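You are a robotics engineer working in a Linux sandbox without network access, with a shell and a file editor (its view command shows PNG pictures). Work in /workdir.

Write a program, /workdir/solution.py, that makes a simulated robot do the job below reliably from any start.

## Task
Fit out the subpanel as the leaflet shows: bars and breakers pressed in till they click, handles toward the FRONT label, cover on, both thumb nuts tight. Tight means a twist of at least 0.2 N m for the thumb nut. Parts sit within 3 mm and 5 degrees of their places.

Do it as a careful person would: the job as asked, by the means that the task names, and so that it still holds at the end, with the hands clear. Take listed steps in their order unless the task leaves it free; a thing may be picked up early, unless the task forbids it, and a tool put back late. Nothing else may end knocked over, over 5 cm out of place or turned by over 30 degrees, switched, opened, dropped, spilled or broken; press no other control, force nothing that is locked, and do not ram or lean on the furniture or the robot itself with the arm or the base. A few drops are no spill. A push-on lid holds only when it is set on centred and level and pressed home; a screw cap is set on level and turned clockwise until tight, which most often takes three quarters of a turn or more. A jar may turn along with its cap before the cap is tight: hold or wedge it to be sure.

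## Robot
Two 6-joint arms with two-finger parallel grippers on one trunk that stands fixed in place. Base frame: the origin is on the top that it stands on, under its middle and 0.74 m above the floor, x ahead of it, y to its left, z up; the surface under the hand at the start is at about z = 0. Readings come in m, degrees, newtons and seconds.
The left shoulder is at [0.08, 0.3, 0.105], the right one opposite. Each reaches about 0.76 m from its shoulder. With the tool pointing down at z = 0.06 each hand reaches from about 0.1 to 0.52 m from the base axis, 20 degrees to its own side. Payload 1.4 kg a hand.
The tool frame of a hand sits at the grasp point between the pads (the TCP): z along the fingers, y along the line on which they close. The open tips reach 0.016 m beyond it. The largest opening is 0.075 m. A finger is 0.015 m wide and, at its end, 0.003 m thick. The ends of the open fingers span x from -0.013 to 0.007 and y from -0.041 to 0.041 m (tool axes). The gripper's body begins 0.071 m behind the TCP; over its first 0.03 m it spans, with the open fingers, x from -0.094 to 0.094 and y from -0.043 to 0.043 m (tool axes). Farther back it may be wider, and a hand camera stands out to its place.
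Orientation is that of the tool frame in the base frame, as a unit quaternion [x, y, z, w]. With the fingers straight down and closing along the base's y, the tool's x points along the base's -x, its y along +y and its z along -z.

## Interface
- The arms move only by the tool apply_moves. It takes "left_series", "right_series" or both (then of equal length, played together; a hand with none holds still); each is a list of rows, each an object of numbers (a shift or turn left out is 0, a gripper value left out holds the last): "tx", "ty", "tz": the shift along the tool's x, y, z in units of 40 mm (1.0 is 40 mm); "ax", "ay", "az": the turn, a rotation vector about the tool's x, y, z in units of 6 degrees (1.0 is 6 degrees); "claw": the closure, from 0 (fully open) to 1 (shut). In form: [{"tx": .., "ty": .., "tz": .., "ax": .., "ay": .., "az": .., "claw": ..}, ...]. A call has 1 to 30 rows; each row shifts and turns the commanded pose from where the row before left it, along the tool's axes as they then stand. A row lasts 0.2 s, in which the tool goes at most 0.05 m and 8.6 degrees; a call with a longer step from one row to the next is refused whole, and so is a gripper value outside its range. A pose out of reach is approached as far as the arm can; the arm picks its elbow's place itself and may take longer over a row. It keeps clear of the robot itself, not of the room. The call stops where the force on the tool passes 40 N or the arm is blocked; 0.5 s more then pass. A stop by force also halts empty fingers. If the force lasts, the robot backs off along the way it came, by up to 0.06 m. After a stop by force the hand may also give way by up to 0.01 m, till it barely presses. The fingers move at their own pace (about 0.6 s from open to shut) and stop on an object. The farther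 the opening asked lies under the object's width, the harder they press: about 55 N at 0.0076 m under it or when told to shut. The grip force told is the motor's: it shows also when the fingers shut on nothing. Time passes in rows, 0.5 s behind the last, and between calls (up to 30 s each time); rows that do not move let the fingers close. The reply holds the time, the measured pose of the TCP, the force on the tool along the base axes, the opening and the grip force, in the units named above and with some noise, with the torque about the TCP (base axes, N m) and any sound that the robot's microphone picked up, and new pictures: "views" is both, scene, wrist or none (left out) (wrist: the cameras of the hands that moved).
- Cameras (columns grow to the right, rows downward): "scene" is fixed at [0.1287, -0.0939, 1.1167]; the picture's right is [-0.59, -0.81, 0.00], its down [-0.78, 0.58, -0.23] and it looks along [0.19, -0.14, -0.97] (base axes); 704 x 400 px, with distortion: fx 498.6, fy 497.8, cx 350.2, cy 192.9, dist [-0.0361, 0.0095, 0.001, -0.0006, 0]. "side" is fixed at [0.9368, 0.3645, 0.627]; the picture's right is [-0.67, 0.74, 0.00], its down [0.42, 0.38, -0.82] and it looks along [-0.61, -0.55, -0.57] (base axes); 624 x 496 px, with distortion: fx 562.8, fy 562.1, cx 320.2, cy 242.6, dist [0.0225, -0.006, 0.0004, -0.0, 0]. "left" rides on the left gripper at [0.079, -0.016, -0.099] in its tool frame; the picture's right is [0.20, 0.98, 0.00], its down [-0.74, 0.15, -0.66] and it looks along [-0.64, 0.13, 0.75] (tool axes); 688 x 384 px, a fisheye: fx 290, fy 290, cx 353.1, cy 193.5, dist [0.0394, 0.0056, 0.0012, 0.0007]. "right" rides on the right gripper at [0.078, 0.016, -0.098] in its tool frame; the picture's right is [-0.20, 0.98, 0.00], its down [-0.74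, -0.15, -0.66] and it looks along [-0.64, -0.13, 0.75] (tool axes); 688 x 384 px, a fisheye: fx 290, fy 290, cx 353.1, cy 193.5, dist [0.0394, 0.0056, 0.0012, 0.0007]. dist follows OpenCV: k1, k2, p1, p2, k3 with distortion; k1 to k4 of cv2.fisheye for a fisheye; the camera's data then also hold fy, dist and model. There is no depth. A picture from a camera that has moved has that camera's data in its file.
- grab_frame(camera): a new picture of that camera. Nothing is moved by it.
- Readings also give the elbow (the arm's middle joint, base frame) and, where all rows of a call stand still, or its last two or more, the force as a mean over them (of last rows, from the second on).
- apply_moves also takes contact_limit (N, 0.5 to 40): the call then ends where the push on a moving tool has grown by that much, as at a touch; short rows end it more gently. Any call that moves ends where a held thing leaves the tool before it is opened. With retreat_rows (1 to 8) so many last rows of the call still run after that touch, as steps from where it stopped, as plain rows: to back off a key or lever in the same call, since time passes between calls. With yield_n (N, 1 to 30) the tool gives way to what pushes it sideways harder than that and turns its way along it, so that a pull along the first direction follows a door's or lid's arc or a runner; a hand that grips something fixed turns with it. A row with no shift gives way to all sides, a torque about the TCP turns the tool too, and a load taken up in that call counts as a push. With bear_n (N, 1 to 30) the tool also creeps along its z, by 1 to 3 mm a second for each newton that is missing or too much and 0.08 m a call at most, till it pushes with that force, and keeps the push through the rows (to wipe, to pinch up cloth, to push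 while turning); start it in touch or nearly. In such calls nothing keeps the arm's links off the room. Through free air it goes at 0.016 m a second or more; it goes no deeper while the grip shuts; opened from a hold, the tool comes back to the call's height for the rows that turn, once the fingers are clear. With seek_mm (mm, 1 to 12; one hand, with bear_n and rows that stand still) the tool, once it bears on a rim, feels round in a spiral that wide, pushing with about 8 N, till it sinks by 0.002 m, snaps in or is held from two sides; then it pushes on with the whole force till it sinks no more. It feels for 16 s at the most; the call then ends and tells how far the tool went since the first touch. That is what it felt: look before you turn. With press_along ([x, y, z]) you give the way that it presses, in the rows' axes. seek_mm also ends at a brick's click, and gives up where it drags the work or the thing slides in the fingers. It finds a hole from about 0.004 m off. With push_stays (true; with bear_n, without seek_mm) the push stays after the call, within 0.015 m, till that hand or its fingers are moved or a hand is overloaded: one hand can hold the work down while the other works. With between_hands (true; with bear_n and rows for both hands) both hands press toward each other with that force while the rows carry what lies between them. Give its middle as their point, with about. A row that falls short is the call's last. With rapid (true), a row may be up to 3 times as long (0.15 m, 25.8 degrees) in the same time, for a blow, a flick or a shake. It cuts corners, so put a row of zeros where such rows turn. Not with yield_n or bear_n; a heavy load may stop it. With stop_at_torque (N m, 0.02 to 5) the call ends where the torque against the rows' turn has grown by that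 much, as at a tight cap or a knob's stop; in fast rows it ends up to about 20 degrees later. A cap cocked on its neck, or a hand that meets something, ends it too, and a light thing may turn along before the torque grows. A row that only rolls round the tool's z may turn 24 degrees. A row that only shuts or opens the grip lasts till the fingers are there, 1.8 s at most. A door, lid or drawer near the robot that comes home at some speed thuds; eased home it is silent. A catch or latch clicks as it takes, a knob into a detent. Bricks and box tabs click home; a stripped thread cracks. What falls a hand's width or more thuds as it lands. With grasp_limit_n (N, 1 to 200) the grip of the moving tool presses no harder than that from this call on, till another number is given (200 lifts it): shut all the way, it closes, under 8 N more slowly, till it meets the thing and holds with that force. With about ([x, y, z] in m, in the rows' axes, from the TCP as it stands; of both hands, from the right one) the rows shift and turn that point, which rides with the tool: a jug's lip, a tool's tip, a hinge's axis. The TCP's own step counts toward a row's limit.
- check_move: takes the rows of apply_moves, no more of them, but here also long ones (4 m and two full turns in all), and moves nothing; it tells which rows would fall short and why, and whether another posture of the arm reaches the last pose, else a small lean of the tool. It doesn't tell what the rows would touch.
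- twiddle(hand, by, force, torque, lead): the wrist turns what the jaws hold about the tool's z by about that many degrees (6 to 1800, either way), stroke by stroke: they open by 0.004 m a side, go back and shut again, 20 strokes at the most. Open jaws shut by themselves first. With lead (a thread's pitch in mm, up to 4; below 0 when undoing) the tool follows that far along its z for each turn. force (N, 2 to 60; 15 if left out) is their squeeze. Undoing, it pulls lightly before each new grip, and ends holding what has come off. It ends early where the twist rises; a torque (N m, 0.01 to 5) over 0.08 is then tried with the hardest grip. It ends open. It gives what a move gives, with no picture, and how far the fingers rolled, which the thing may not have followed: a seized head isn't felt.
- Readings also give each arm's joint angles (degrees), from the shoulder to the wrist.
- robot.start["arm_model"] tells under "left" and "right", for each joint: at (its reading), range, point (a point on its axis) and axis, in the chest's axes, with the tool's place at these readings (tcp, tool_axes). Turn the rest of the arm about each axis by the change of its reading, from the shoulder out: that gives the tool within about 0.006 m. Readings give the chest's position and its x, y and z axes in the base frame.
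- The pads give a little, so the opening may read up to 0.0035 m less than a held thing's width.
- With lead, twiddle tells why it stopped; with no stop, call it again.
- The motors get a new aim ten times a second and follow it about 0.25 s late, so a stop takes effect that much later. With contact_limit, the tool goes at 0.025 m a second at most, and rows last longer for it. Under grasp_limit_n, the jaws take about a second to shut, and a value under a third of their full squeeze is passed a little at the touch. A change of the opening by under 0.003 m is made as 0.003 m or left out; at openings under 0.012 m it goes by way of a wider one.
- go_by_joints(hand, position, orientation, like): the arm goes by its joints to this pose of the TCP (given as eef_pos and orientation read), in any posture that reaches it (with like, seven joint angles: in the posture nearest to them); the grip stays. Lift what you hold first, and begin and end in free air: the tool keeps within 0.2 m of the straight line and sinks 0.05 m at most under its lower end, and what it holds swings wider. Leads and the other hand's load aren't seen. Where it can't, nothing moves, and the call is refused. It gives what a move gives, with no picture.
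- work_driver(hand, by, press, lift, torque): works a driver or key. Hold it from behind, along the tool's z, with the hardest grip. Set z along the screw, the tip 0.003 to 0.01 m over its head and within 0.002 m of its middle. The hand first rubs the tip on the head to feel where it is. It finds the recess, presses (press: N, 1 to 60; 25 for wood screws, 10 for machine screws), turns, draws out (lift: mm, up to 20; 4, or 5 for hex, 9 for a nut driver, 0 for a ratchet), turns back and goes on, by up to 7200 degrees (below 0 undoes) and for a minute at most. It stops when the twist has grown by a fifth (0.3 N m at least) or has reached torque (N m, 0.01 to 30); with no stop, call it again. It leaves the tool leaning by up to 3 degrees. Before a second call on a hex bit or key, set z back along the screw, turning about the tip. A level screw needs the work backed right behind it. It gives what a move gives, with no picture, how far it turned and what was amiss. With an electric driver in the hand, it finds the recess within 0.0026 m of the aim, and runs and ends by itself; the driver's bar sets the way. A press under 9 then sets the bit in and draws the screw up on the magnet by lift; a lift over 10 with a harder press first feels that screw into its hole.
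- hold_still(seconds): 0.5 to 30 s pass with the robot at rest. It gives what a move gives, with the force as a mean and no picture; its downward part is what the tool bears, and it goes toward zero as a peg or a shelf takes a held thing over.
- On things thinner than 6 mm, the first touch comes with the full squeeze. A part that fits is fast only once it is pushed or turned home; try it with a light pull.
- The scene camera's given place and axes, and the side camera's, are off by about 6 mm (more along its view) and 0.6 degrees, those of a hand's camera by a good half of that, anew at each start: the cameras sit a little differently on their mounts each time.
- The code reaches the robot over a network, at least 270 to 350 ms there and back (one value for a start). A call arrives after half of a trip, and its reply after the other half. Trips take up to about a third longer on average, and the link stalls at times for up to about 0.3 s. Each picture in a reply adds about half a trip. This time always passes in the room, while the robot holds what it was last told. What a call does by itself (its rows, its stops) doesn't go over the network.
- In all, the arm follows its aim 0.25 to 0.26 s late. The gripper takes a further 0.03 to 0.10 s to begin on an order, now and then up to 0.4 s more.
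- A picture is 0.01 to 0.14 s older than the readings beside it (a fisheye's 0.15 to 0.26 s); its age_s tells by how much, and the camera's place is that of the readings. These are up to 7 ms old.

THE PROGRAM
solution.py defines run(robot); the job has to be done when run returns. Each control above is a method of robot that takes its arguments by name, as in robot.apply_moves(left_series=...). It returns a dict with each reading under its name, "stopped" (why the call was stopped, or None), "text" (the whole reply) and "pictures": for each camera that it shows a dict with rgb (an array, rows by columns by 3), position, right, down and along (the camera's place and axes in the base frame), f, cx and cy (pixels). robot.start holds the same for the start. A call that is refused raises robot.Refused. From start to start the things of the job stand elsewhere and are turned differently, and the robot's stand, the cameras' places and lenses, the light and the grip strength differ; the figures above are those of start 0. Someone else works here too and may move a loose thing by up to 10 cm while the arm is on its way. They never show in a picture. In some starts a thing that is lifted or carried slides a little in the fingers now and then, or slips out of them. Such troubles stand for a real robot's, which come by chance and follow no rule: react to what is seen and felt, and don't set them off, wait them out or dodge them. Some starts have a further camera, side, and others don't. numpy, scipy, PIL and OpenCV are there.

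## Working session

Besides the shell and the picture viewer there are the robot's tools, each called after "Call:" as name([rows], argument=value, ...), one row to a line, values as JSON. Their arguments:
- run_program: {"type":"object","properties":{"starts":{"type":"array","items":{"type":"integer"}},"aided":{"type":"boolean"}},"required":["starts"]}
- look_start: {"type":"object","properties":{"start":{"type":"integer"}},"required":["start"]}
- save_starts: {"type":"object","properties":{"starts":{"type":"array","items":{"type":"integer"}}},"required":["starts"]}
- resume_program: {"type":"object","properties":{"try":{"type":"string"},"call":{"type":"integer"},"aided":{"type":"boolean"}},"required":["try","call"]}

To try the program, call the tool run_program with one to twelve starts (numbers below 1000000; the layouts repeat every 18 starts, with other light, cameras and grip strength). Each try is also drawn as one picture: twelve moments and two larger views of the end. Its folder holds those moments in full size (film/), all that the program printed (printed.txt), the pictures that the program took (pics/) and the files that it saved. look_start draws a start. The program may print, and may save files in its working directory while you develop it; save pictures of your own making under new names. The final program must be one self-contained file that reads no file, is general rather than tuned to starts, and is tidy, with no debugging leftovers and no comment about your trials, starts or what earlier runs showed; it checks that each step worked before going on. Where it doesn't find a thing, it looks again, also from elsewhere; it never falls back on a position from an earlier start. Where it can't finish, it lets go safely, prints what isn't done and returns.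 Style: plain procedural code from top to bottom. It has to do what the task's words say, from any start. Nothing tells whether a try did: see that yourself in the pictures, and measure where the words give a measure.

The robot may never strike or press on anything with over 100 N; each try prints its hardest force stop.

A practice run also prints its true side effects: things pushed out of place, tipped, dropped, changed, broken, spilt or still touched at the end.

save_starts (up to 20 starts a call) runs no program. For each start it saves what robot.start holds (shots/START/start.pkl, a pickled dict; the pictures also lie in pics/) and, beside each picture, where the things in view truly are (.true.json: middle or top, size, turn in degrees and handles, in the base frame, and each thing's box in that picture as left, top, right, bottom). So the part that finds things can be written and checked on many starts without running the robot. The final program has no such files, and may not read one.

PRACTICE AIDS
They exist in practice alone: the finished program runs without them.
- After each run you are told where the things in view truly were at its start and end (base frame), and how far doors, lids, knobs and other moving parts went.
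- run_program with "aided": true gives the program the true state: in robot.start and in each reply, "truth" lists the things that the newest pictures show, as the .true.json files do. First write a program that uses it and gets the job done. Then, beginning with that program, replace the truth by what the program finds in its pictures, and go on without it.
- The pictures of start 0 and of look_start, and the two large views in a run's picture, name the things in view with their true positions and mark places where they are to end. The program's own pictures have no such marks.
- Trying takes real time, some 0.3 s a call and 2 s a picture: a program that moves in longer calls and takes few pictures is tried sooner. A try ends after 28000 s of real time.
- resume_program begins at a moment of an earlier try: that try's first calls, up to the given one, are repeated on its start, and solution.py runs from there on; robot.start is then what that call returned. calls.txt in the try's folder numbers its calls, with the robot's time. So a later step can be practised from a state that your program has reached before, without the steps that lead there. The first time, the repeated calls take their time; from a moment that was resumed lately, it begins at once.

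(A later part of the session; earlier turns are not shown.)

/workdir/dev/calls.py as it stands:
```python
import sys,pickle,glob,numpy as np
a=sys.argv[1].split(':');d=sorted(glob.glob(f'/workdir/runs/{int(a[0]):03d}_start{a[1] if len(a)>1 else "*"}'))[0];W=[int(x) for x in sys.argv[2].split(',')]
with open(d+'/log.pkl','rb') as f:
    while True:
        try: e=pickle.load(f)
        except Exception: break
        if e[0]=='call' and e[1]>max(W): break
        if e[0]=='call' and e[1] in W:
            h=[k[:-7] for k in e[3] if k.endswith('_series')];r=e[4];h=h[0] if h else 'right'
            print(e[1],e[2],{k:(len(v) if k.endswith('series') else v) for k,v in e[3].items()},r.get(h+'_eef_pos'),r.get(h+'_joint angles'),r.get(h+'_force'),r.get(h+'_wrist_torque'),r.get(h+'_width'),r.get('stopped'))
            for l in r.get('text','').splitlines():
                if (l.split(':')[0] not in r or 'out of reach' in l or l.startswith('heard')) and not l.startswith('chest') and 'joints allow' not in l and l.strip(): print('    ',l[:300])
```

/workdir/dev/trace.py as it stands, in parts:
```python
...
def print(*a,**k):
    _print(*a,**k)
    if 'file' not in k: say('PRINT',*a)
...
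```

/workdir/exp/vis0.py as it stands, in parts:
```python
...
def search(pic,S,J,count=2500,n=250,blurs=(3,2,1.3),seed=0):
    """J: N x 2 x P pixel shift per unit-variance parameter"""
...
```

Call:
run_program(starts=[18,21,23,24,25,27], aided=true)

```text
start 18: the program ran to its end; ended at 1842 s after 945 calls; force stops 0; side effects: sub breaker9 is still touched; picture: runs/024_start18/film.png
truly, at the start (base frame, m): subpanel enclosure middle [0.296, -0.202, 0.033], turned -91.0 degrees; panel cover middle [0.497, -0.205, 0.01], turned -91.0 degrees; brass ground bar middle [0.475, 0.025, 0.008], turned -100.0 degrees; silver neutral bar middle [0.452, -0.455, 0.008], turned -91.0 degrees; green double breaker middle [0.382, -0.442, 0.033], turned -79.0 degrees; red twenty amp breaker middle [0.292, 0.017, 0.012], turned -106.0 degrees; red twenty amp breaker middle [0.265, -0.4, 0.033], turned -90.0 degrees; blue fifteen amp breaker middle [0.162, 0.014, 0.033], turned -103.0 degrees; yellow twenty five amp breaker middle [0.398, 0.004, 0.033], turned -93.0 degrees; blue fifteen amp breaker middle [0.277, -0.454, 0.012], turned -112.0 degrees; blue fifteen amp breaker middle [0.283, 0.158, 0.012], turned 73.0 degrees; red twenty amp breaker middle [0.38, 0.052, 0.033], turned -90.0 degrees; yellow twenty five amp breaker middle [0.188, -0.499, 0.033], turned -102.0 degrees; red twenty amp breaker middle [0.435, 0.167, 0.012], turned 139.0 degrees; blue fifteen amp breaker middle [0.399, -0.538, 0.033], turned -76.0 degrees; thumb nut middle [0.543, 0.07, 0.008], turned -67.0 degrees
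truly, at the end (base frame, m): subpanel enclosure middle [0.298, -0.203, 0.033], turned -91.0 degrees; panel cover middle [0.497, -0.205, 0.01], turned -91.0 degrees; brass ground bar middle [0.236, -0.171, 0.038], turned 89.0 degrees; silver neutral bar middle [0.359, -0.234, 0.038], turned -91.0 degrees; green double breaker middle [0.368, -0.469, 0.033], turned -76.0 degrees; red twenty amp breaker middle [0.292, 0.017, 0.012], turned -106.0 degrees; red twenty amp breaker middle [0.296, -0.266, 0.043], turned -91.0 degrees; blue fifteen amp breaker middle [0.297, -0.215, 0.043], turned -90.0 degrees; yellow twenty five amp breaker middle [0.296, -0.292, 0.043], turned -91.0 degrees; blue fifteen amp breaker middle [0.277, -0.454, 0.012], turned -112.0 degrees; blue fifteen amp breaker middle [0.283, 0.158, 0.012], turned 73.0 degrees; red twenty amp breaker middle [0.38, 0.052, 0.033], turned -90.0 degrees; yellow twenty five amp breaker middle [0.298, -0.19, 0.043], turned -90.0 degrees; red twenty amp breaker middle [0.435, 0.167, 0.012], turned 139.0 degrees; blue fifteen amp breaker middle [0.294, -0.339, 0.102], turned -91.0 degrees; thumb nut middle [0.543, 0.07, 0.008], turned -67.0 degrees
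Setback: bar did not click in
Setback: bar did not click in
Setback: bar did not click in

start 21: the program ran to its end; ended at 1666 s after 822 calls; force stops 0; side effects: none; picture: runs/024_start21/film.png
truly, at the start (base frame, m): subpanel enclosure middle [0.259, -0.042, 0.033], turned -96.0 degrees; panel cover middle [0.469, -0.029, 0.01], turned -89.0 degrees; brass ground bar middle [0.482, 0.245, 0.008], turned -94.0 degrees; silver neutral bar middle [0.546, -0.267, 0.005], turned 103.0 degrees; green double breaker middle [0.373, -0.283, 0.033], turned -93.0 degrees; red twenty amp breaker middle [0.232, 0.175, 0.033], turned -93.0 degrees; red twenty amp breaker middle [0.241, -0.26, 0.033], turned -100.0 degrees; blue fifteen amp breaker middle [0.265, 0.23, 0.033], turned -98.0 degrees; yellow twenty five amp breaker middle [0.39, 0.176, 0.033], turned -93.0 degrees; blue fifteen amp breaker middle [0.265, -0.305, 0.033], turned -90.0 degrees; blue fifteen amp breaker middle [0.273, 0.283, 0.033], turned -97.0 degrees; red twenty amp breaker middle [0.378, 0.229, 0.033], turned -85.0 degrees; yellow twenty five amp breaker middle [0.251, -0.37, 0.012], turned -1.0 degrees; red twenty amp breaker middle [0.408, 0.322, 0.033], turned -93.0 degrees; blue fifteen amp breaker middle [0.459, -0.389, 0.033], turned -104.0 degrees; thumb nut middle [0.546, 0.183, 0.008], turned -71.0 degrees
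truly, at the end (base frame, m): subpanel enclosure middle [0.244, -0.04, 0.033], turned -94.0 degrees; panel cover middle [0.469, -0.029, 0.01], turned -89.0 degrees; brass ground bar middle [0.184, -0.006, 0.038], turned 86.0 degrees; silver neutral bar middle [0.497, -0.269, 0.008], turned 102.0 degrees; green double breaker middle [0.373, -0.283, 0.033], turned -93.0 degrees; red twenty amp breaker middle [0.232, 0.175, 0.033], turned -93.0 degrees; red twenty amp breaker middle [0.241, -0.26, 0.033], turned -100.0 degrees; blue fifteen amp breaker middle [0.265, 0.23, 0.033], turned -98.0 degrees; yellow twenty five amp breaker middle [0.39, 0.176, 0.033], turned -93.0 degrees; blue fifteen amp breaker middle [0.265, -0.305, 0.033], turned -90.0 degrees; blue fifteen amp breaker middle [0.273, 0.283, 0.033], turned -97.0 degrees; red twenty amp breaker middle [0.378, 0.229, 0.033], turned -85.0 degrees; yellow twenty five amp breaker middle [0.251, -0.37, 0.012], turned -1.0 degrees; red twenty amp breaker middle [0.408, 0.322, 0.033], turned -93.0 degrees; blue fifteen amp breaker middle [0.452, -0.391, 0.033], turned -103.0 degrees; thumb nut middle [0.546, 0.183, 0.008], turned -71.0 degrees
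Setback: a pose is out of reach
Setback: a pose is out of reach
Setback: the enclosure part is not seen where it should be
Setback: a part has slipped out of the fingers
Setback: the silver part is not seen where it should be
Setback: the silver part is not seen where it should be
Setback: the silver part is not seen where it should be
Setback: the silver part is not seen where it should be
Setback: bar did not click in
Setback: the silver part is not seen where it should be
Setback: the silver part is not seen where it should be
Setback: the silver part is not seen where it should be
Not done: brass, silver, green, red, red, blue, yellow, blue, blue, red, yellow, red, blue, cover, nut, nut

start 23: the program ran to its end; ended at 1785 s after 946 calls; force stops 0; side effects: sub breaker3 is still touched; picture: runs/024_start23/film.png
truly, at the start (base frame, m): subpanel enclosure middle [0.28, -0.284, 0.033], turned -94.0 degrees; panel cover middle [0.495, -0.29, 0.01], turned -90.0 degrees; brass ground bar middle [0.484, 0.005, 0.008], turned -77.0 degrees; silver neutral bar middle [0.476, -0.558, 0.008], turned -73.0 degrees; green double breaker middle [0.401, -0.526, 0.025], turned -102.0 degrees; red twenty amp breaker middle [0.259, -0.074, 0.033], turned -90.0 degrees; red twenty amp breaker middle [0.161, -0.508, 0.033], turned -58.0 degrees; blue fifteen amp breaker middle [0.271, -0.022, 0.033], turned -85.0 degrees; yellow twenty five amp breaker middle [0.366, -0.083, 0.033], turned -90.0 degrees; blue fifteen amp breaker middle [0.274, -0.535, 0.033], turned -104.0 degrees; blue fifteen amp breaker middle [0.166, -0.02, 0.033], turned -64.0 degrees; red twenty amp breaker middle [0.382, -0.036, 0.033], turned -86.0 degrees; yellow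 twenty five amp breaker middle [0.234, -0.603, 0.033], turned -95.0 degrees; red twenty amp breaker middle [0.351, 0.054, 0.033], turned -113.0 degrees; blue fifteen amp breaker middle [0.391, -0.615, 0.033], turned -88.0 degrees; thumb nut middle [0.436, 0.024, 0.008], turned 48.0 degrees
truly, at the end (base frame, m): subpanel enclosure middle [0.279, -0.285, 0.033], turned -94.0 degrees; panel cover middle [0.495, -0.29, 0.01], turned -90.0 degrees; brass ground bar middle [0.22, -0.251, 0.038], turned -94.0 degrees; silver neutral bar middle [0.339, -0.319, 0.038], turned 86.0 degrees; green double breaker middle [0.401, -0.526, 0.025], turned -102.0 degrees; red twenty amp breaker middle [0.285, -0.196, 0.043], turned -94.0 degrees; red twenty amp breaker middle [0.272, -0.399, 0.043], turned -94.0 degrees; blue fifteen amp breaker middle [0.282, -0.247, 0.043], turned -94.0 degrees; yellow twenty five amp breaker middle [0.28, -0.272, 0.043], turned -95.0 degrees; blue fifteen amp breaker middle [0.27, -0.425, 0.043], turned -94.0 degrees; blue fifteen amp breaker middle [0.166, -0.02, 0.033], turned -64.0 degrees; red twenty amp breaker middle [0.284, -0.222, 0.043], turned -94.0 degrees; yellow twenty five amp breaker middle [0.273, -0.374, 0.043], turned -94.0 degrees; red twenty amp breaker middle [0.351, 0.054, 0.033], turned -113.0 degrees; blue fifteen amp breaker middle [0.391, -0.615, 0.033], turned -88.0 degrees; thumb nut middle [0.436, 0.024, 0.008], turned 48.0 degrees
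Setback: bar did not click in
Setback: bar did not click in
Setback: bar did not click in

start 24: the program ran to its end; ended at 1873 s after 963 calls; force stops 0; side effects: sub breaker9 is still touched; picture: runs/024_start24/film.png
truly, at the start (base frame, m): subpanel enclosure middle [0.238, -0.197, 0.033], turned -91.0 degrees; panel cover middle [0.44, -0.191, 0.01], turned -89.0 degrees; brass ground bar middle [0.408, 0.063, 0.008], turned -95.0 degrees; silver neutral bar middle [0.414, -0.45, 0.008], turned -89.0 degrees; green double breaker middle [0.35, -0.438, 0.033], turned -91.0 degrees; red twenty amp breaker middle [0.231, 0.019, 0.033], turned -89.0 degrees; red twenty amp breaker middle [0.218, -0.4, 0.033], turned -90.0 degrees; blue fifteen amp breaker middle [0.194, 0.084, 0.033], turned -97.0 degrees; yellow twenty five amp breaker middle [0.334, 0.031, 0.033], turned -88.0 degrees; blue fifteen amp breaker middle [0.233, -0.452, 0.033], turned -110.0 degrees; blue fifteen amp breaker middle [0.227, 0.178, 0.033], turned -99.0 degrees; red twenty amp breaker middle [0.31, 0.086, 0.033], turned -95.0 degrees; yellow twenty five amp breaker middle [0.125, -0.468, 0.033], turned -59.0 degrees; red twenty amp breaker middle [0.408, 0.146, 0.033], turned -76.0 degrees; blue fifteen amp breaker middle [0.404, -0.525, 0.033], turned -82.0 degrees; thumb nut middle [0.458, 0.016, 0.008], turned -88.0 degrees
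truly, at the end (base frame, m): subpanel enclosure middle [0.238, -0.197, 0.033], turned -91.0 degrees; panel cover middle [0.44, -0.191, 0.01], turned -89.0 degrees; brass ground bar middle [0.177, -0.166, 0.038], turned -92.0 degrees; silver neutral bar middle [0.299, -0.228, 0.038], turned 89.0 degrees; green double breaker middle [0.355, -0.408, 0.033], turned -88.0 degrees; red twenty amp breaker middle [0.243, -0.169, 0.033], turned -1.0 degrees; red twenty amp breaker middle [0.218, -0.4, 0.033], turned -90.0 degrees; blue fifteen amp breaker middle [0.237, -0.235, 0.043], turned -92.0 degrees; yellow twenty five amp breaker middle [0.236, -0.321, 0.033], turned -173.0 degrees; blue fifteen amp breaker middle [0.233, -0.452, 0.033], turned -110.0 degrees; blue fifteen amp breaker middle [0.227, 0.178, 0.033], turned -99.0 degrees; red twenty amp breaker middle [0.31, 0.086, 0.033], turned -95.0 degrees; yellow twenty five amp breaker middle [0.125, -0.468, 0.033], turned -59.0 degrees; red twenty amp breaker middle [0.408, 0.146, 0.033], turned -76.0 degrees; blue fifteen amp breaker middle [0.234, -0.334, 0.078], turned -92.0 degrees; thumb nut middle [0.458, 0.016, 0.008], turned -88.0 degrees
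Setback: a pose is out of reach
Setback: a pose is out of reach
Setback: bar did not click in
Setback: bar did not click in
Setback: the silver part is not seen where it should be
Setback: bar did not click in
Setback: a part has slipped out of the fingers
Setback: something is in the way of the blue part
Setback: the blue breaker does not go onto its blade
Setback: something is in the way of the yellow part
Setback: a part has slipped out of the fingers

start 25: the program ran to its end; ended at 1623 s after 792 calls; force stops 0; side effects: none; picture: runs/024_start25/film.png
truly, at the start (base frame, m): subpanel enclosure middle [0.264, -0.193, 0.033], turned -94.0 degrees; panel cover middle [0.483, -0.202, 0.01], turned -90.0 degrees; brass ground bar middle [0.469, 0.075, 0.005], turned -76.0 degrees; silver neutral bar middle [0.454, -0.433, 0.008], turned -103.0 degrees; green double breaker middle [0.373, -0.434, 0.033], turned -88.0 degrees; red twenty amp breaker middle [0.239, 0.012, 0.033], turned -96.0 degrees; red twenty amp breaker middle [0.261, -0.41, 0.033], turned -98.0 degrees; blue fifteen amp breaker middle [0.278, 0.073, 0.033], turned -107.0 degrees; yellow twenty five amp breaker middle [0.35, 0.015, 0.033], turned -86.0 degrees; blue fifteen amp breaker middle [0.265, -0.455, 0.033], turned -90.0 degrees; blue fifteen amp breaker middle [0.268, 0.154, 0.033], turned -122.0 degrees; red twenty amp breaker middle [0.38, 0.075, 0.033], turned -90.0 degrees; yellow twenty five amp breaker middle [0.223, -0.523, 0.012], turned 86.0 degrees; red twenty amp breaker middle [0.383, 0.144, 0.033], turned -73.0 degrees; blue fifteen amp breaker middle [0.413, -0.526, 0.012], turned -169.0 degrees; thumb nut middle [0.542, 0.015, 0.008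], turned -93.0 degrees
truly, at the end (base frame, m): subpanel enclosure middle [0.265, -0.193, 0.033], turned -94.0 degrees; panel cover middle [0.483, -0.202, 0.01], turned -90.0 degrees; brass ground bar middle [0.205, -0.159, 0.038], turned -94.0 degrees; silver neutral bar middle [0.324, -0.227, 0.038], turned -93.0 degrees; green double breaker middle [0.273, -0.066, 0.043], turned -93.0 degrees; red twenty amp breaker middle [0.239, 0.011, 0.033], turned -96.0 degrees; red twenty amp breaker middle [0.261, -0.41, 0.033], turned -98.0 degrees; blue fifteen amp breaker middle [0.267, -0.155, 0.043], turned -93.0 degrees; yellow twenty five amp breaker middle [0.265, -0.181, 0.043], turned -94.0 degrees; blue fifteen amp breaker middle [0.264, -0.206, 0.043], turned -92.0 degrees; blue fifteen amp breaker middle [0.262, -0.231, 0.043], turned -93.0 degrees; red twenty amp breaker middle [0.269, -0.13, 0.043], turned -95.0 degrees; yellow twenty five amp breaker middle [0.223, -0.523, 0.012], turned 86.0 degrees; red twenty amp breaker middle [0.271, -0.104, 0.043], turned -94.0 degrees; blue fifteen amp breaker middle [0.462, -0.504, 0.012], turned -171.0 degrees; thumb nut middle [0.542, 0.015, 0.008], turned -93.0 degrees
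Setback: bar did not click in
Setback: no clear way was found
Setback: no clear way was found
Setback: no clear way was found
Setback: no clear way was found
Setback: no clear way was found
Setback: no clear way was found
Setback: no clear way was found
Setback: no clear way was found
Setback: no clear way was found
Setback: no clear way was found
Setback: no clear way was found
Setback: no clear way was found
Setback: no clear way was found
Setback: no clear way was found
Not done: red, yellow, red, blue, cover, nut, nut

start 27: the program ran to its end; ended at 2090 s after 933 calls; force stops 0; side effects: sub nut0 is still touched; picture: runs/024_start27/film.png
truly, at the start (base frame, m): subpanel enclosure middle [0.21, -0.038, 0.033], turned -93.0 degrees; panel cover middle [0.437, -0.055, 0.01], turned -100.0 degrees; brass ground bar middle [0.477, 0.21, 0.008], turned -90.0 degrees; silver neutral bar middle [0.463, -0.305, 0.008], turned -84.0 degrees; green double breaker middle [0.392, -0.288, 0.033], turned -95.0 degrees; red twenty amp breaker middle [0.177, 0.169, 0.033], turned -90.0 degrees; red twenty amp breaker middle [0.253, -0.249, 0.033], turned -89.0 degrees; blue fifteen amp breaker middle [0.275, 0.178, 0.033], turned -93.0 degrees; yellow twenty five amp breaker middle [0.382, 0.176, 0.033], turned -89.0 degrees; blue fifteen amp breaker middle [0.263, -0.302, 0.033], turned -94.0 degrees; blue fifteen amp breaker middle [0.203, 0.289, 0.012], turned 107.0 degrees; red twenty amp breaker middle [0.353, 0.22, 0.033], turned -91.0 degrees; yellow twenty five amp breaker middle [0.29, -0.375, 0.012], turned 140.0 degrees; red twenty amp breaker middle [0.341, 0.309, 0.033], turned -121.0 degrees; blue fifteen amp breaker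 middle [0.403, -0.399, 0.033], turned -91.0 degrees; thumb nut middle [0.537, 0.244, 0.008], turned -118.0 degrees
truly, at the end (base frame, m): subpanel enclosure middle [0.21, -0.038, 0.033], turned -93.0 degrees; panel cover middle [0.209, -0.037, 0.062], turned -93.0 degrees; brass ground bar middle [0.15, -0.005, 0.038], turned -93.0 degrees; silver neutral bar middle [0.27, -0.072, 0.038], turned -93.0 degrees; green double breaker middle [0.217, 0.088, 0.043], turned -93.0 degrees; red twenty amp breaker middle [0.213, 0.025, 0.043], turned -93.0 degrees; red twenty amp breaker middle [0.206, -0.102, 0.043], turned -93.0 degrees; blue fifteen amp breaker middle [0.212, 0.0, 0.043], turned -93.0 degrees; yellow twenty five amp breaker middle [0.211, -0.026, 0.043], turned -93.0 degrees; blue fifteen amp breaker middle [0.208, -0.076, 0.043], turned -94.0 degrees; blue fifteen amp breaker middle [0.202, -0.178, 0.043], turned -94.0 degrees; red twenty amp breaker middle [0.215, 0.05, 0.043], turned -93.0 degrees; yellow twenty five amp breaker middle [0.205, -0.127, 0.043], turned -93.0 degrees; red twenty amp breaker middle [0.203, -0.152, 0.043], turned -93.0 degrees; blue fifteen amp breaker middle [0.209, -0.051, 0.043], turned -93.0 degrees; thumb nut middle [0.154, 0.117, 0.112], turned 178.0 degrees
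Setback: the cover part is not seen where it should be
Setback: the cover part does not sit in its place
Setback: the cover part does not sit in its place
Setback: the fingers did not get round the part
```

```bash
cd /workdir; python dev/tv.py 24 | cut -c1-1500; grep -h -e realign -e '->' runs/024_start18/trace.txt | head -4
```

```text
024_start18 |0 SURVEY 44:real 185 |44 br0R >0 !195:bar did not click in >0 !339:bar did not click in >0 !489:bar did not click in >t0 |500 si0R >1 |650 br0R >0 |807 bl0R >7 |832 ye0R >6 |859 re0R >9 |893 ye0R/6 >10 |917 bl0R >t0 |933 bl0R >12 CAP END real 2202 cpu 192 t 1841

024_start21 |0 SURVEY 41:real 166 |41 br0L >0 !155:a pose is out of reach >0 !271:a pose is out of reach >t0 |282 br0R >0 LOST enclosure [254. -47.   1.] !400:enclosure is not seen |403 SURVEY LOST brass [204.  -8. 199.] !404:a has slipped out of fingers |407 SURVEY 413:brass real 949 |413 si1R >t4 |431 si4R >t0 LOST silver [ 488. -279.    0.] !448:silver is not seen |451 SURVEY 463:brass real 1067 |463 si0R LOST silver [ 487. -263.    1.] !469:silver is not seen |472 SURVEY 484:brass real 1123 |484 si0R >1 !498:silver is not seen >1 !506:silver is not seen >1 !647:bar did not click in >t0 LOST silver [ 486. -283.    0.] !659:silver is not seen |662 SURVEY 674:brass real 1546 |674 si0R >1 !805:silver is not seen >t0 LOST silver [ 491. -282.    0.] !817:silver is not seen !822:Not done: brass, silver, green, re END real 1850 cpu 199 t 1666

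024_start23 |0 SURVEY 45:real 199 |45 br0R >0 !198:bar did not click in >0 |340 si0R/6 >1 !486:bar did not click in >1 !627:bar did not click in >1 |769 bl0R >12 |796 re0R >3 |823 re0R >11 |851 re0R >4 |875 ye0R >10 |902 bl0R >5 |925 ye0R >6 CAP END real 2200 cpu 185 t 1785

024_start24 |0 SURVEY 44:real 201 |44 br0L >0 !92:a pose is out of reach >0 !130:a pose is out of reach >t0 |141 br0R >0 !297:bar did not click in >0 |437 si0R/12 >1 !592:bar did not click in >1 !598:silver is not seen >1 !757:bar did not click in >1 |828 re0R >4 837:thud LOST red [ 235. -130.   87.] !837:a has slipped out of fingers |840 SURVEY 846:red real 1971 |846 bl0R >5 !867:something is in way of blue >7 !895:blue breaker does not go onto its  >8 |923 ye0R >6 !937:something is in way of yellow >10 941:thud LOST yellow [ 234. -280.   87.] !941:a has slipped out of fingers |944 SURVEY 950:yellow red real 2173 |950 bl0R >12 CAP END real 2203 cpu 195 t 1873

024_start25 |0 SURVEY 41:red real 150 |41 si0R >1 |199 br1R >t4 |215 br4R >0 !366:bar did not click in >0 |477 bl0R >5 |508 bl0R >7 |534 gr0R >2 |564 ye0R >6 |591 re0L >t0 |610 re0R >4 |639 bl0R >t0 |656 bl0R >8 |685 re0L >t0 |704 re0R >3 |732 re0R >t0 !740:no clear way was found >t0 !743:no clear way was found >t0 !746:no clear way was found >t0 !749:no clear way was found >t0 !752:no clear way was found >t0 !755:no clear way was found >t0 !758:no clear way was found >t0 !761:no clear way was found >t0 !764:no clear way was found >t0 !767:no clear way was found >t0 !770:no clear way was found >t0 !773:no clear way was found >t0 !776:no clear way was found >t0 !779:no clear way was found !792:Not done: red, yellow, red, blue,  END real 1818 cpu 171 t 1622

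024_start27 |0 SURVEY 44:nut real 205 |44 br0L >0 |208 si0R >1 |368 re0R >9 |391 bl0R >8 |417 re0L >3 |452 ye0L >6 |479 bl0R >7 |519 re0L/6 >4 |553 bl0L >t0 |570 bl0L >5 |599 gr0R >t0 |618 gr0L >2 |653 re0L >t0 |669 re0R >11 |695 ye2R >t2 |713 ye2R >t0 |730 ye0R >10 |761 bl2L/6 >t2 |780 bl2L >t0 |796 bl0R >12 |824 co0R !833:cover is not seen >13 !848:cover does not sit in its place |851 co0L >13 !883:cover does not sit in its place |886 co0L >13 |915 nu0L !920:fingers did not get round |923 nu0L >14 CAP END real 2201 cpu 225 t 2090

[0]   realign [0. 0. 0. 0. 0. 0.]
[1]   -> [ 0.1  0.  -0.1  0.1 -0.   0. ] False
[2]   realign [0. 0. 0. 0. 0. 0.]
[3]   -> [ 0. -0.  0. -0. -0.  0.] False
```

```bash
cd /workdir; cat > exp/bars2.py <<'E'
import re,glob,sys,ast
for d in [d for r in sys.argv[1:] for d in sorted(glob.glob('/workdir/runs/%03d_start%s'%(int(r.split(':')[0]),(r+':*').split(':')[1])))]:
    print(d[-10:],end='')
    for l in open(d+'/trace.txt').read().splitlines():
        if 'TRIAL' in l: print('\n'+re.sub(r'TRIAL|\. *| +',' ',l).replace('  ',' '),end=': ')
        elif x:=re.search(r'P (\w+) read (\[.*?\]) cam (\[.*?\])',l):
            r,c=ast.literal_eval(x[2]),ast.literal_eval(x[3])
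            if x[1] in('down','N','y','pitch','roll','flat','final'): print(f'{x[1]} {c[0]:.0f},{c[1]:.1f},{c[2]:.1f}'+(f'/{c[4]:.0f}' if x[1] in ('pitch','flat','final') else ''),end=' ')
            else: print(f'{c[0]:.1f}({r[0]-c[0]:.0f})',end=' ')
        elif 'heard' in l: print(l.split('heard: ')[1].upper(),end=' ')
        elif '== green' in l or '== red' in l or '== blue' in l: break
    print()
E
python exp/bars2.py 24:18 24:23 24:25
```

```text
24_start18
[54]  brass right [-1 1 0 ] 8 20 2 200: down -6,-2.9,3.2 N -6,-2.9,3.2 y -6,-0.7,1.1 -5.6(1) -5.6(1) -5.6(1) -5.5(1) -5.6(2) pitch -1,-0.7,1.3/1 roll -1,-0.4,3.0 flat -1,-0.2,2.7/-0 
[90]  brass right [1 1 0 ] 8 20 4 200: down -6,-2.6,3.5 N -6,-2.5,3.4 y -6,-1.0,1.9 -6.2(1) -6.2(1) -6.0(1) -5.8(2) -5.4(2) pitch -2,-0.3,3.7/2 roll -2,0.1,3.8 flat -2,0.0,3.8/2 
[123]  brass right [-1 1 0 ] 8 20 3 12: down -5,-1.6,2.5 N -6,-1.7,1.3 y -6,-1.1,-0.2 -6.1(2) -6.1(2) -1.3(2) -1.3(2) -1.3(2) pitch -1,-1.0,1.1/1 roll -0,-0.2,2.4 flat -0,-0.5,2.3/-0 
[157]  brass right [1 1 0 ] 8 20 3 200: down -7,-2.7,3.2 N -6,-2.7,3.3 y -6,-1.1,2.1 -6.4(1) -6.6(1) -6.3(1) -5.8(1) -5.8(2) pitch -4,-0.3,4.2/2 roll -4,-0.6,4.9 flat -4,-0.8,4.9/2 final -4,-1.0,4.2/2 
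[198]  brass right [-1 1 0 ] 8 20 2 200: down -5,-1.9,3.3 N -6,-1.8,3.3 y -6,-0.6,1.9 -5.9(1) -6.0(1) -5.9(1) -5.9(2) -5.9(2) pitch -0,-0.6,2.0/1 roll -1,0.0,3.4 flat -1,-0.2,3.1/-0 
[234]  brass right [1 1 0 ] 8 20 4 200: down -7,-4.7,4.4 N -7,-4.2,3.5 y -6,-1.1,1.9 -6.6(1) -6.5(1) -6.7(2) -6.5(1) -6.6(2) pitch -4,-0.5,4.1/2 roll -4,-0.8,5.0 flat -4,-1.1,5.0/1 
[270]  brass right [-1 1 0 ] 8 20 3 12: down -6,-1.9,3.4 N -6,-1.8,3.2 y -6,-0.5,0.8 -6.1(2) -6.1(2) -6.1(2) -6.1(2) -5.1(2) pitch -0,-0.9,1.5/1 roll -0,-0.1,3.3 flat -0,-0.2,3.0/-0 
[304]  brass right [1 1 0 ] 8 20 3 200: down -6,-2.8,3.1 N -6,-2.7,3.1 y -7,-0.8,0.8 -6.4(0) -6.2(1) -6.1(0) -6.4(1) -6.3(1) pitch -4,-0.7,4.2/2 roll -3,-0.7,4.7 flat -3,-1.1,4.6/2 final -3,-1.1,4.0/2 
[342]  brass right [-1 1 0 ] 8 20 2 200: down -6,-2.8,3.6 N -6,-2.2,3.4 y -5,-0.7,1.9 -5.4(1) -5.4(1) -3.0(1) -3.0(1) -2.9(1) pitch -0,-0.6,2.1/1 roll -0,-0.3,3.0 flat -0,-0.3,2.7/-0 
[378]  brass right [1 1 0 ] 8 20 4 200: down -6,-3.0,3.2 N -6,-2.3,2.9 y -6,-1.2,1.5 -5.8(1) -6.1(1) -5.8(1) -5.8(1) -5.7(1) pitch -5,0.0,3.0/2 roll -5,-0.5,4.2 flat -5,-0.7,4.2/2 
[417]  brass right [-1 1 0 ] 8 20 3 12: down -6,-3.0,3.7 N -7,-3.1,3.0 y -7,-0.6,0.6 -7.1(2) -7.1(2) -7.0(2) -7.0(2) -7.0(2) pitch -4,-0.7,2.2/2 roll 0,-0.0,2.8 flat 0,-0.0,2.7/-1 
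[451]  brass right [1 1 0 ] 8 20 3 200: down -7,-4.6,4.1 N -7,-4.6,4.0 y -7,-1.2,1.9 -7.0(1) -6.9(2) -6.0(1) -5.9(1) -5.5(1) pitch -2,-0.6,3.8/2 roll -2,-0.6,4.1 flat -2,-0.8,4.0/2 final -2,-0.7,3.4/2 
[508]  silver right [ 1 -1 0 ] 8 20 2 200: down -6,-2.8,3.0 N -6,-2.9,3.0 y -5,-0.8,1.3 -5.2(2) -5.3(3) -5.2(3) -5.2(3) -5.1(3) pitch 1,-0.5,1.7/0 roll 1,0.2,1.2 flat 1,-0.0,1.0/-0 
[544]  silver right [-1 -1 0 ] 8 20 4 200: down -6,-2.9,0.6 N -6,-2.8,0.5 y -6,-1.4,-0.9 -5.6(1) -5.5(1) -5.3(1) -4.7(1) -4.4(2) pitch -3,-1.1,0.1/2 roll -1,0.4,1.5 flat -1,0.4,1.8/1 
[577]  silver right [ 1 -1 0 ] 8 20 3 12: down -6,-3.3,1.0 N -7,-3.1,0.6 y -8,-1.5,-1.2 -4.6(2) -1.0(1) -0.5(2) -0.4(2) -0.5(2) pitch 0,-1.4,-0.9/1 roll 1,-0.0,0.7 flat 0,0.0,0.8/-0 
[611]  silver right [-1 -1 0 ] 8 20 3 200: down -7,-4.0,1.5 N -6,-3.4,1.3 y -6,-1.1,-0.4 -5.5(0) -5.4(1) -5.1(1) -4.9(1) -4.7(1) pitch 0,-1.1,-0.3/0 roll 0,0.7,0.7 flat 0,0.4,0.7/0 SNAP final -0,0.3,-0.5/0 
[658]  brass right [1 1 0 ] 8 20 2 200: down -7,-2.2,3.5 N -7,-2.2,3.4 y -7,-1.6,3.2 -4.4(1) -4.4(1) -4.3(1) -4.3(1) 0.7(2) pitch 1,-0.8,1.7/-0 roll 1,0.1,2.0 flat 0,0.0,2.0/-0 
[697]  brass right [-1 1 0 ] 8 20 4 200: down -6,-2.7,2.2 N -6,-2.7,2.2 y -5,-0.9,0.3 -5.3(2) -5.2(2) -5.1(2) -4.8(2) -4.5(2) pitch -3,0.0,3.1/2 roll -2,0.6,3.9 flat -2,0.3,2.6/1 
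[733]  brass right [1 1 0 ] 8 20 3 12: down -7,-1.5,3.9 N -8,-0.9,1.6 y -7,-0.8,1.4 -7.1(1) -3.8(-0) -3.8(1) -3.7(1) -3.7(1) pitch -2,-0.4,3.6/1 roll -1,-0.2,3.5 flat -1,-0.2,4.1/0 
[770]  brass right [-1 1 0 ] 8 20 3 200: down -6,-3.3,2.8 N -6,-3.3,2.8 y -5,-1.0,0.8 -5.1(1) -5.0(2) -4.8(2) -4.5(2) -4.3(2) pitch -2,0.1,4.0/2 roll -2,0.3,5.6 flat -2,-0.5,4.5/1 SNAP final -0,-0.1,1.0/-0 
24_start23
[54]  brass right [1 1 0 ] 8 20 2 200: down -6,-3.1,4.3 N -6,-3.1,4.3 y -6,0.5,2.5 -6.1(1) -6.1(1) -6.1(1) -6.1(2) -6.0(2) pitch -2,1.4,4.5/1 roll -1,1.5,5.5 flat -1,1.4,5.6/1 
[87]  brass right [-1 1 0 ] 8 20 4 200: down -6,-2.5,2.6 N -6,-2.5,2.5 y -5,0.4,1.1 -5.5(1) -5.5(2) -5.2(2) -5.1(2) -5.0(3) pitch -3,1.3,4.1/2 roll -3,1.3,6.0 flat -3,0.7,4.7/2 
[126]  brass right [1 1 0 ] 8 20 3 12: down -5,-3.1,4.0 N -8,-0.1,-0.4 y -7,-0.3,-0.6 -7.5(1) -7.4(1) -7.4(2) -7.4(2) -7.4(2) pitch -6,0.2,2.7/2 roll -2,1.2,3.5 flat -2,1.2,4.0/0 
[160]  brass right [-1 1 0 ] 8 20 3 200: down -6,-3.4,3.2 N -6,-3.4,3.2 y -6,0.3,1.3 -5.9(1) -5.8(1) -5.5(2) -5.2(2) -4.8(2) pitch -3,1.4,4.0/2 roll -3,1.6,5.9 flat -3,0.8,5.4/1 final -3,0.9,3.5/1 
[201]  brass right [-1 1 0 ] 8 20 2 200: down -6,-1.9,3.8 N -6,-2.0,3.6 y -5,-0.2,2.1 -5.5(2) -5.5(2) -5.4(2) -5.3(2) -5.3(2) pitch -1,0.4,3.9/1 roll -0,0.8,4.5 flat -0,0.8,4.3/0 
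[234]  brass right [1 1 0 ] 8 20 4 200: down -6,-2.8,2.1 N -6,-2.7,1.9 y -6,-1.0,0.5 -5.8(1) -5.6(1) -5.5(2) -4.7(2) -4.3(2) pitch -2,0.4,4.4/2 roll -3,0.6,5.6 flat -2,-0.2,4.0/1 
[267]  brass right [-1 1 0 ] 8 20 3 12: down -6,-3.3,4.7 N -6,-4.1,1.8 y -7,-1.4,-1.4 -5.4(1) -1.1(0) 0.0(0) -0.0(1) 0.1(1) pitch 1,-0.6,1.3/0 roll 1,0.5,1.7 flat 1,0.5,1.5/-0 
[301]  brass right [1 1 0 ] 8 20 3 200: down -6,-2.8,2.1 N -6,-2.9,2.1 y -6,-0.8,0.7 -1.7(0) -0.6(1) -0.5(1) -0.3(1) -0.2(1) pitch 0,-0.8,0.7/1 roll -0,0.6,1.3 flat -1,0.3,1.3/1 SNAP final -1,-0.0,0.4/1 
[348]  silver right [-1 -1 0 ] 8 20 2 200: down -5,-2.0,2.2 N -5,-2.1,2.2 y -5,-1.1,1.4 -2.3(1) -2.2(1) -2.1(2) -1.5(1) 0.7(1) pitch 1,-1.0,1.3/-0 roll 1,-0.1,5.8 flat 1,0.0,5.7/-0 
[384]  silver right [ 1 -1 0 ] 8 20 4 200: down -6,-3.2,2.6 N -7,-2.8,2.2 y -7,-0.9,0.7 -6.8(1) -6.6(2) -6.7(2) -5.9(2) -5.6(2) pitch -5,-0.6,1.3/2 roll -4,0.5,2.3 flat -4,0.3,2.1/2 
[417]  silver right [-1 -1 0 ] 8 20 3 12: down -5,-2.8,3.2 N -6,-2.0,0.5 y -6,-1.2,-1.0 -3.7(1) -1.5(1) -1.3(1) -1.4(2) -1.2(2) pitch 0,-0.5,0.5/1 roll -0,0.4,1.9 flat -0,-0.1,1.8/0 
[451]  silver right [ 1 -1 0 ] 8 20 3 200: down -6,-3.6,3.0 N -6,-3.6,2.9 y -6,-0.4,0.9 -5.7(1) -5.7(2) -5.7(2) -5.6(2) -4.4(2) pitch -1,0.5,3.3/2 roll -1,0.9,4.3 flat -1,0.2,4.3/1 final 1,0.1,3.5/0 
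[489]  silver right [-1 -1 0 ] 8 20 2 200: down -5,-2.5,2.8 N -5,-2.5,2.8 y -5,-1.0,1.3 -5.3(1) -5.3(1) -5.2(1) -5.1(1) -5.1(2) pitch -4,-0.8,1.5/2 roll -5,-0.2,3.5 flat -5,-0.1,3.5/2 
[522]  silver right [ 1 -1 0 ] 8 20 4 200: down -6,-3.1,2.0 N -5,-3.0,2.0 y -6,-0.8,0.3 -5.6(1) -5.5(1) -5.4(1) -5.3(2) -2.6(2) pitch 1,-0.7,0.7/0 roll 1,0.9,1.5 flat 1,0.6,2.3/-0 
[555]  silver right [-1 -1 0 ] 8 20 3 12: down -6,-2.7,2.5 N -7,-2.6,0.8 y -7,-1.2,-1.2 -5.4(2) -1.2(1) -1.2(2) -1.1(2) -1.0(2) pitch 1,-0.6,0.4/1 roll 0,0.3,2.1 flat 0,0.3,1.9/-0 
[592]  silver right [ 1 -1 0 ] 8 20 3 200: down -6,-3.6,2.3 N -6,-3.5,2.3 y -7,-0.6,0.6 -6.7(1) -6.7(2) -6.7(2) -6.3(2) -6.0(2) pitch -4,0.0,2.0/2 roll -3,0.9,2.4 flat -3,0.5,2.4/2 final -3,0.9,2.1/2 
[630]  silver right [-1 -1 0 ] 8 20 2 200: down -6,-3.3,2.8 N -6,-3.1,2.6 y -6,-1.1,1.1 -6.0(2) -6.0(1) -6.1(2) -5.6(2) -0.1(2) pitch 1,-0.9,0.9/1 roll -0,-0.2,5.9 flat -0,-0.2,5.9/0 
[666]  silver right [ 1 -1 0 ] 8 20 4 200: down -6,-2.3,2.5 N -6,-2.3,2.4 y -6,-0.6,1.0 -5.8(1) -5.9(2) -5.8(2) -5.8(2) -4.2(2) pitch -2,-0.1,1.8/2 roll -2,0.9,3.1 flat -2,0.5,3.3/1 
[699]  silver right [-1 -1 0 ] 8 20 3 12: down -5,-3.9,3.2 N -6,-1.1,-0.3 y -6,-1.0,-0.3 -4.6(1) -2.7(1) -0.8(0) -0.8(1) -0.9(1) pitch 0,-0.8,0.3/1 roll 0,0.5,1.8 flat -0,0.1,1.8/0 
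[733]  silver right [ 1 -1 0 ] 8 20 3 200: down -6,-2.1,2.0 N -6,-2.1,2.1 y -6,-0.7,0.7 -6.3(1) -6.3(2) -6.3(1) -6.3(1) 0.4(1) pitch 1,-0.7,1.1/0 roll 1,0.8,2.0 flat 1,0.4,1.9/0 SNAP final 0,0.2,0.8/-0 
24_start25
[50]  silver right [-1 -1 0 ] 8 20 2 200: down -7,-2.4,2.3 N -7,-2.3,2.0 y -7,-1.4,1.0 -4.9(1) -4.9(2) -4.9(2) -4.8(2) -4.4(3) pitch 0,-1.0,1.9/0 roll 0,-0.2,4.4 flat 0,-0.2,4.6/1 
[89]  silver right [ 1 -1 0 ] 8 20 4 200: down -6,-3.2,1.4 N -6,-2.4,0.8 y -6,-1.5,-0.2 -5.6(1) -1.3(1) -1.1(1) -1.1(2) -1.0(3) pitch -1,-1.7,-1.0/0 roll -0,0.3,-0.7 flat -0,0.1,-0.9/-0 
[122]  silver right [-1 -1 0 ] 8 20 3 12: down -6,-2.8,2.7 N -7,-1.2,0.8 y -7,-1.2,0.7 -6.6(2) -6.6(3) -6.5(3) -6.2(3) -5.0(3) pitch 1,-1.1,1.0/0 roll 1,0.1,1.4 flat 1,0.1,1.5/0 
[159]  silver right [ 1 -1 0 ] 8 20 3 200: down -6,-3.7,3.5 N -5,-1.3,1.5 y -5,-1.0,0.2 -3.0(0) -0.3(0) 0.1(1) -0.2(2) -0.2(2) pitch 0,-0.9,0.2/1 roll 1,0.2,1.9 flat 1,0.1,1.9/-1 SNAP final 0,0.1,-0.1/-0 
[224]  brass right [1 1 0 ] 8 20 2 200: down -5,-3.9,3.3 N -5,-3.5,3.3 y -5,-2.1,2.8 -2.7(1) -0.0(0) 0.3(0) 0.4(0) 0.4(1) pitch 1,-1.1,0.1/0 roll 1,0.6,3.3 flat 1,0.5,3.2/-1 
[258]  brass right [-1 1 0 ] 8 20 4 200: down -5,-2.4,2.1 N -6,-1.9,1.9 y -8,-1.2,0.4 -7.7(0) -7.7(1) -7.7(1) -7.6(1) -7.6(1) pitch -4,-0.8,2.2/1 roll -2,0.4,4.4 flat -2,0.4,4.2/0 
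[294]  brass right [1 1 0 ] 8 20 3 12: down -6,-2.9,2.4 N -6,-2.7,2.0 y -5,-1.2,0.3 -0.4(0) -0.3(0) -0.4(1) -0.3(1) -0.4(1) pitch 0,-1.1,0.6/0 roll 1,0.4,2.1 flat 1,0.3,1.8/-0 
[328]  brass right [-1 1 0 ] 8 20 3 200: down -6,-3.5,2.5 N -6,-2.7,1.6 y -7,-1.1,0.5 -7.5(1) -7.5(1) -7.4(1) -7.4(1) -7.4(1) pitch -1,-0.1,3.4/0 roll -0,0.3,1.6 flat 0,0.2,1.5/0 final 0,0.2,1.6/-0 
[369]  brass right [1 1 0 ] 8 20 2 200: down -6,-2.5,2.7 N -4,-1.7,0.8 y -4,-1.5,-0.1 -0.4(1) -0.3(1) -0.3(1) -0.2(2) -0.2(2) pitch 0,-1.0,1.1/0 roll 1,0.3,2.4 flat 0,-0.2,1.7/-0 
[405]  brass right [-1 1 0 ] 8 20 4 200: down -5,-0.5,1.6 N -5,-1.2,0.3 y -7,-0.9,1.0 -6.8(0) -6.8(0) -6.8(0) -6.7(1) -6.7(1) pitch -2,-0.4,2.6/1 roll -1,0.5,3.7 flat -1,0.5,3.9/0 
[438]  brass right [1 1 0 ] 8 20 3 12: down -6,-2.2,1.9 N -4,-1.2,0.6 y -4,-1.4,-0.2 -0.3(1) -0.3(1) -0.3(1) -0.3(1) -0.3(1) pitch 1,-1.3,0.3/0 roll 1,0.3,1.9 SNAP flat 0,-0.3,0.8/-0 final 0,-0.3,0.7/-0 
```

```bash
cd /workdir; python dev/tv.py 24:24 828-840,923-944 | cut -c1-130; python dev/calls.py 24:24 833,834,835,836,837,941 | cut -c1-330; python dev/calls.py 24:21 400,401,402,403,404 | cut -c1-300
```

```text
[828] look sil 0.63/2.7/389 enc 0.52/1.3/2545
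[828] off [2.2 0.5 5 2.7 -1.3 0.4]
[828] == red st0 [225 24] right g1/0 cost 0 real 1942 cpu 174 t 1607
[830] look red 0.67/1.6/833
[832] look red 0.64/1.0/904
[833] down [1 0 0.4 -0.2 0.4 0.0]
[834] width 0.0436
[836] look red 0.79/0.7/918
[836] goal 4 in hand [-0.4 0.1 -1.4 0.3 -0.1 -0.2]
[837] >> heard: thud
[837] >> stopped in row 11 (right hand): the held thing left the tool; the commanded pose is now the measured one
[837] LOST red [ 235. -130. 87.]
[837] PRINT Setback: a part has slipped out of the fingers
[837] == draw back
[840] == survey ['red']
[840] realign [-0.1 -0.1 -0.2 0.2 0.3 0. ]
[923] look blu 0.79/0.9/564 enc 0.54/0.9/2483
[923] off [-0.7 0.1 0.3 0.6 1 -0.3]
[923] == yellow st0 [330 37] right g1/0 cost 0.1 real 2127 cpu 188 t 1792
[925] look yel 0.74/1.7/813
[927] look yel 0.76/1.6/922
[929] down [1.2 1.4 -1 0 -0.1 0.1]
[930] width 0.0434
[932] look yel 0.82/1.0/898
[932] goal 6 in hand [0.2 -0.1 3.5 -0.4 0.2 -0.3]
[934] look yel 0.69/1.4/755 enc 0.67/1.1/3057
[936] look yel 0.67/0.6/769 enc 0.69/1.1/3241
[936] off [0.9 0.3 0.7 -0.3 0.1 -0.2]
[937] PRINT Setback: something is in the way of the yellow part
[937] == draw back
[940] look yel 0.69/0.5/742
[940] goal 10 in hand [0.7 0 2.9 -0.5 0.2 -0.3]
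[941] >> heard: thud
[941] >> stopped in row 8 (right hand): the held thing left the tool; the commanded pose is now the measured one
[941] LOST yellow [ 234. -280. 87.]
[941] PRINT Setback: a part has slipped out of the fingers
[941] == draw back
[944] == survey ['yellow' 'red']
[944] realign [ 0.1 -0.1 -0.1 0.1 0. 0.2]
833 apply_moves {'right_series': 5} [0.2194, 0.0331, 0.0602] [66.9, 27.6, 0.0, 84.4, 63.8, 90.0, -21.8] [-0.6, -1.5, -0.2] [-0.05, -0.04, -0.02] 0.0605 None
834 apply_moves {'right_series': 2, 'grasp_limit_n': 200} [0.2196, 0.0336, 0.0598] [66.9, 27.6, 0.0, 84.5, 63.6, 90.0, -21.8] [-0.1, 0.7, 2.0] [0.03, -0.04, 0.01] 0.0436 None
835 apply_moves {'right_series': 5} [0.2214, 0.0347, 0.0887] [66.8, 27.6, 0.0, 77.9, 70.3, 90.0, -21.9] [-0.9, -0.5, -1.5] [0.04, -0.01, -0.04] 0.0436 None
836 apply_moves {'right_series': 1, 'views': 'wrist'} [0.2215, 0.0348, 0.0888] [66.8, 27.6, 0.0, 77.9, 70.3, 90.0, -21.9] [-1.3, -1.6, -1.8] [-0.03, -0.05, -0.01] 0.0436 None
837 apply_moves {'right_series': 11} [0.2333, -0.1256, 0.1455] [51.1, -1.8, 0.0, 101.3, 76.3, 90.0, -34.6] [1.8, 2.0, 1.6] [-0.02, 0.0, 0.0] 0.0 stopped in row 11 (right hand): the held thing left the tool; the commanded pose is now the measured one
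     heard: thud
941 apply_moves {'right_series': 8} [0.2362, -0.2833, 0.1515] [19.5, -22.0, 0.0, 116.2, 81.2, 91.0, -66.2] [0.5, 0.7, 1.1] [-0.02, 0.01, -0.02] 0.0 stopped in row 8 (right hand): the held thing left the tool; the commanded pose is now the measured one
     heard: thud
400 apply_moves {'right_series': 1, 'views': 'wrist'} [0.2013, 0.0067, 0.0949] [58.9, 15.3, 0.0, 93.9, 62.6, 70.3, -26.7] [-3.0, 1.9, -11.2] [-0.15, -0.23, -0.06] 0.0092 None
401 apply_moves {'right_series': 3} [0.2012, 0.0069, 0.0945] [59.1, 15.4, 0.0, 93.9, 62.6, 70.7, -26.5] [-2.0, -1.7, -14.1] [0.22, -0.07, -0.12] 0.0092 None
402 apply_moves {'right_series': 5} [0.2087, 0.0028, 0.1149] [58.6, 16.1, 0.0, 88.1, 68.7, 72.4, -27.3] [-1.6, -4.8, -21.5] [0.22, 0.33, 0.02] 0.0104 None
403 apply_moves {'right_series': 1, 'views': 'wrist'} [0.2085, 0.003, 0.1151] [58.6, 16.1, 0.0, 88.1, 68.7, 72.4, -27.3] [-1.4, -3.3, -20.7] [0.16, 0.33, -0.01] 0.0104 None
404 apply_moves {'right_series': 30} [0.2111, 0.0023, 0.2251] [58.3, 13.6, 0.0, 65.7, 85.5, 72.7, -26.9] [-1.7, -0.7, -1.3] [0.03, -0.07, 0.01] 0.0 stopped in row 3 (right hand): the held thing left the tool; the commanded pose is now the measured one
```

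```bash
cd /workdir; python dev/lg.py 24:24 835,836,839,930,936,940 "cols=3,z=0.75"
```

```text
(no output)
```

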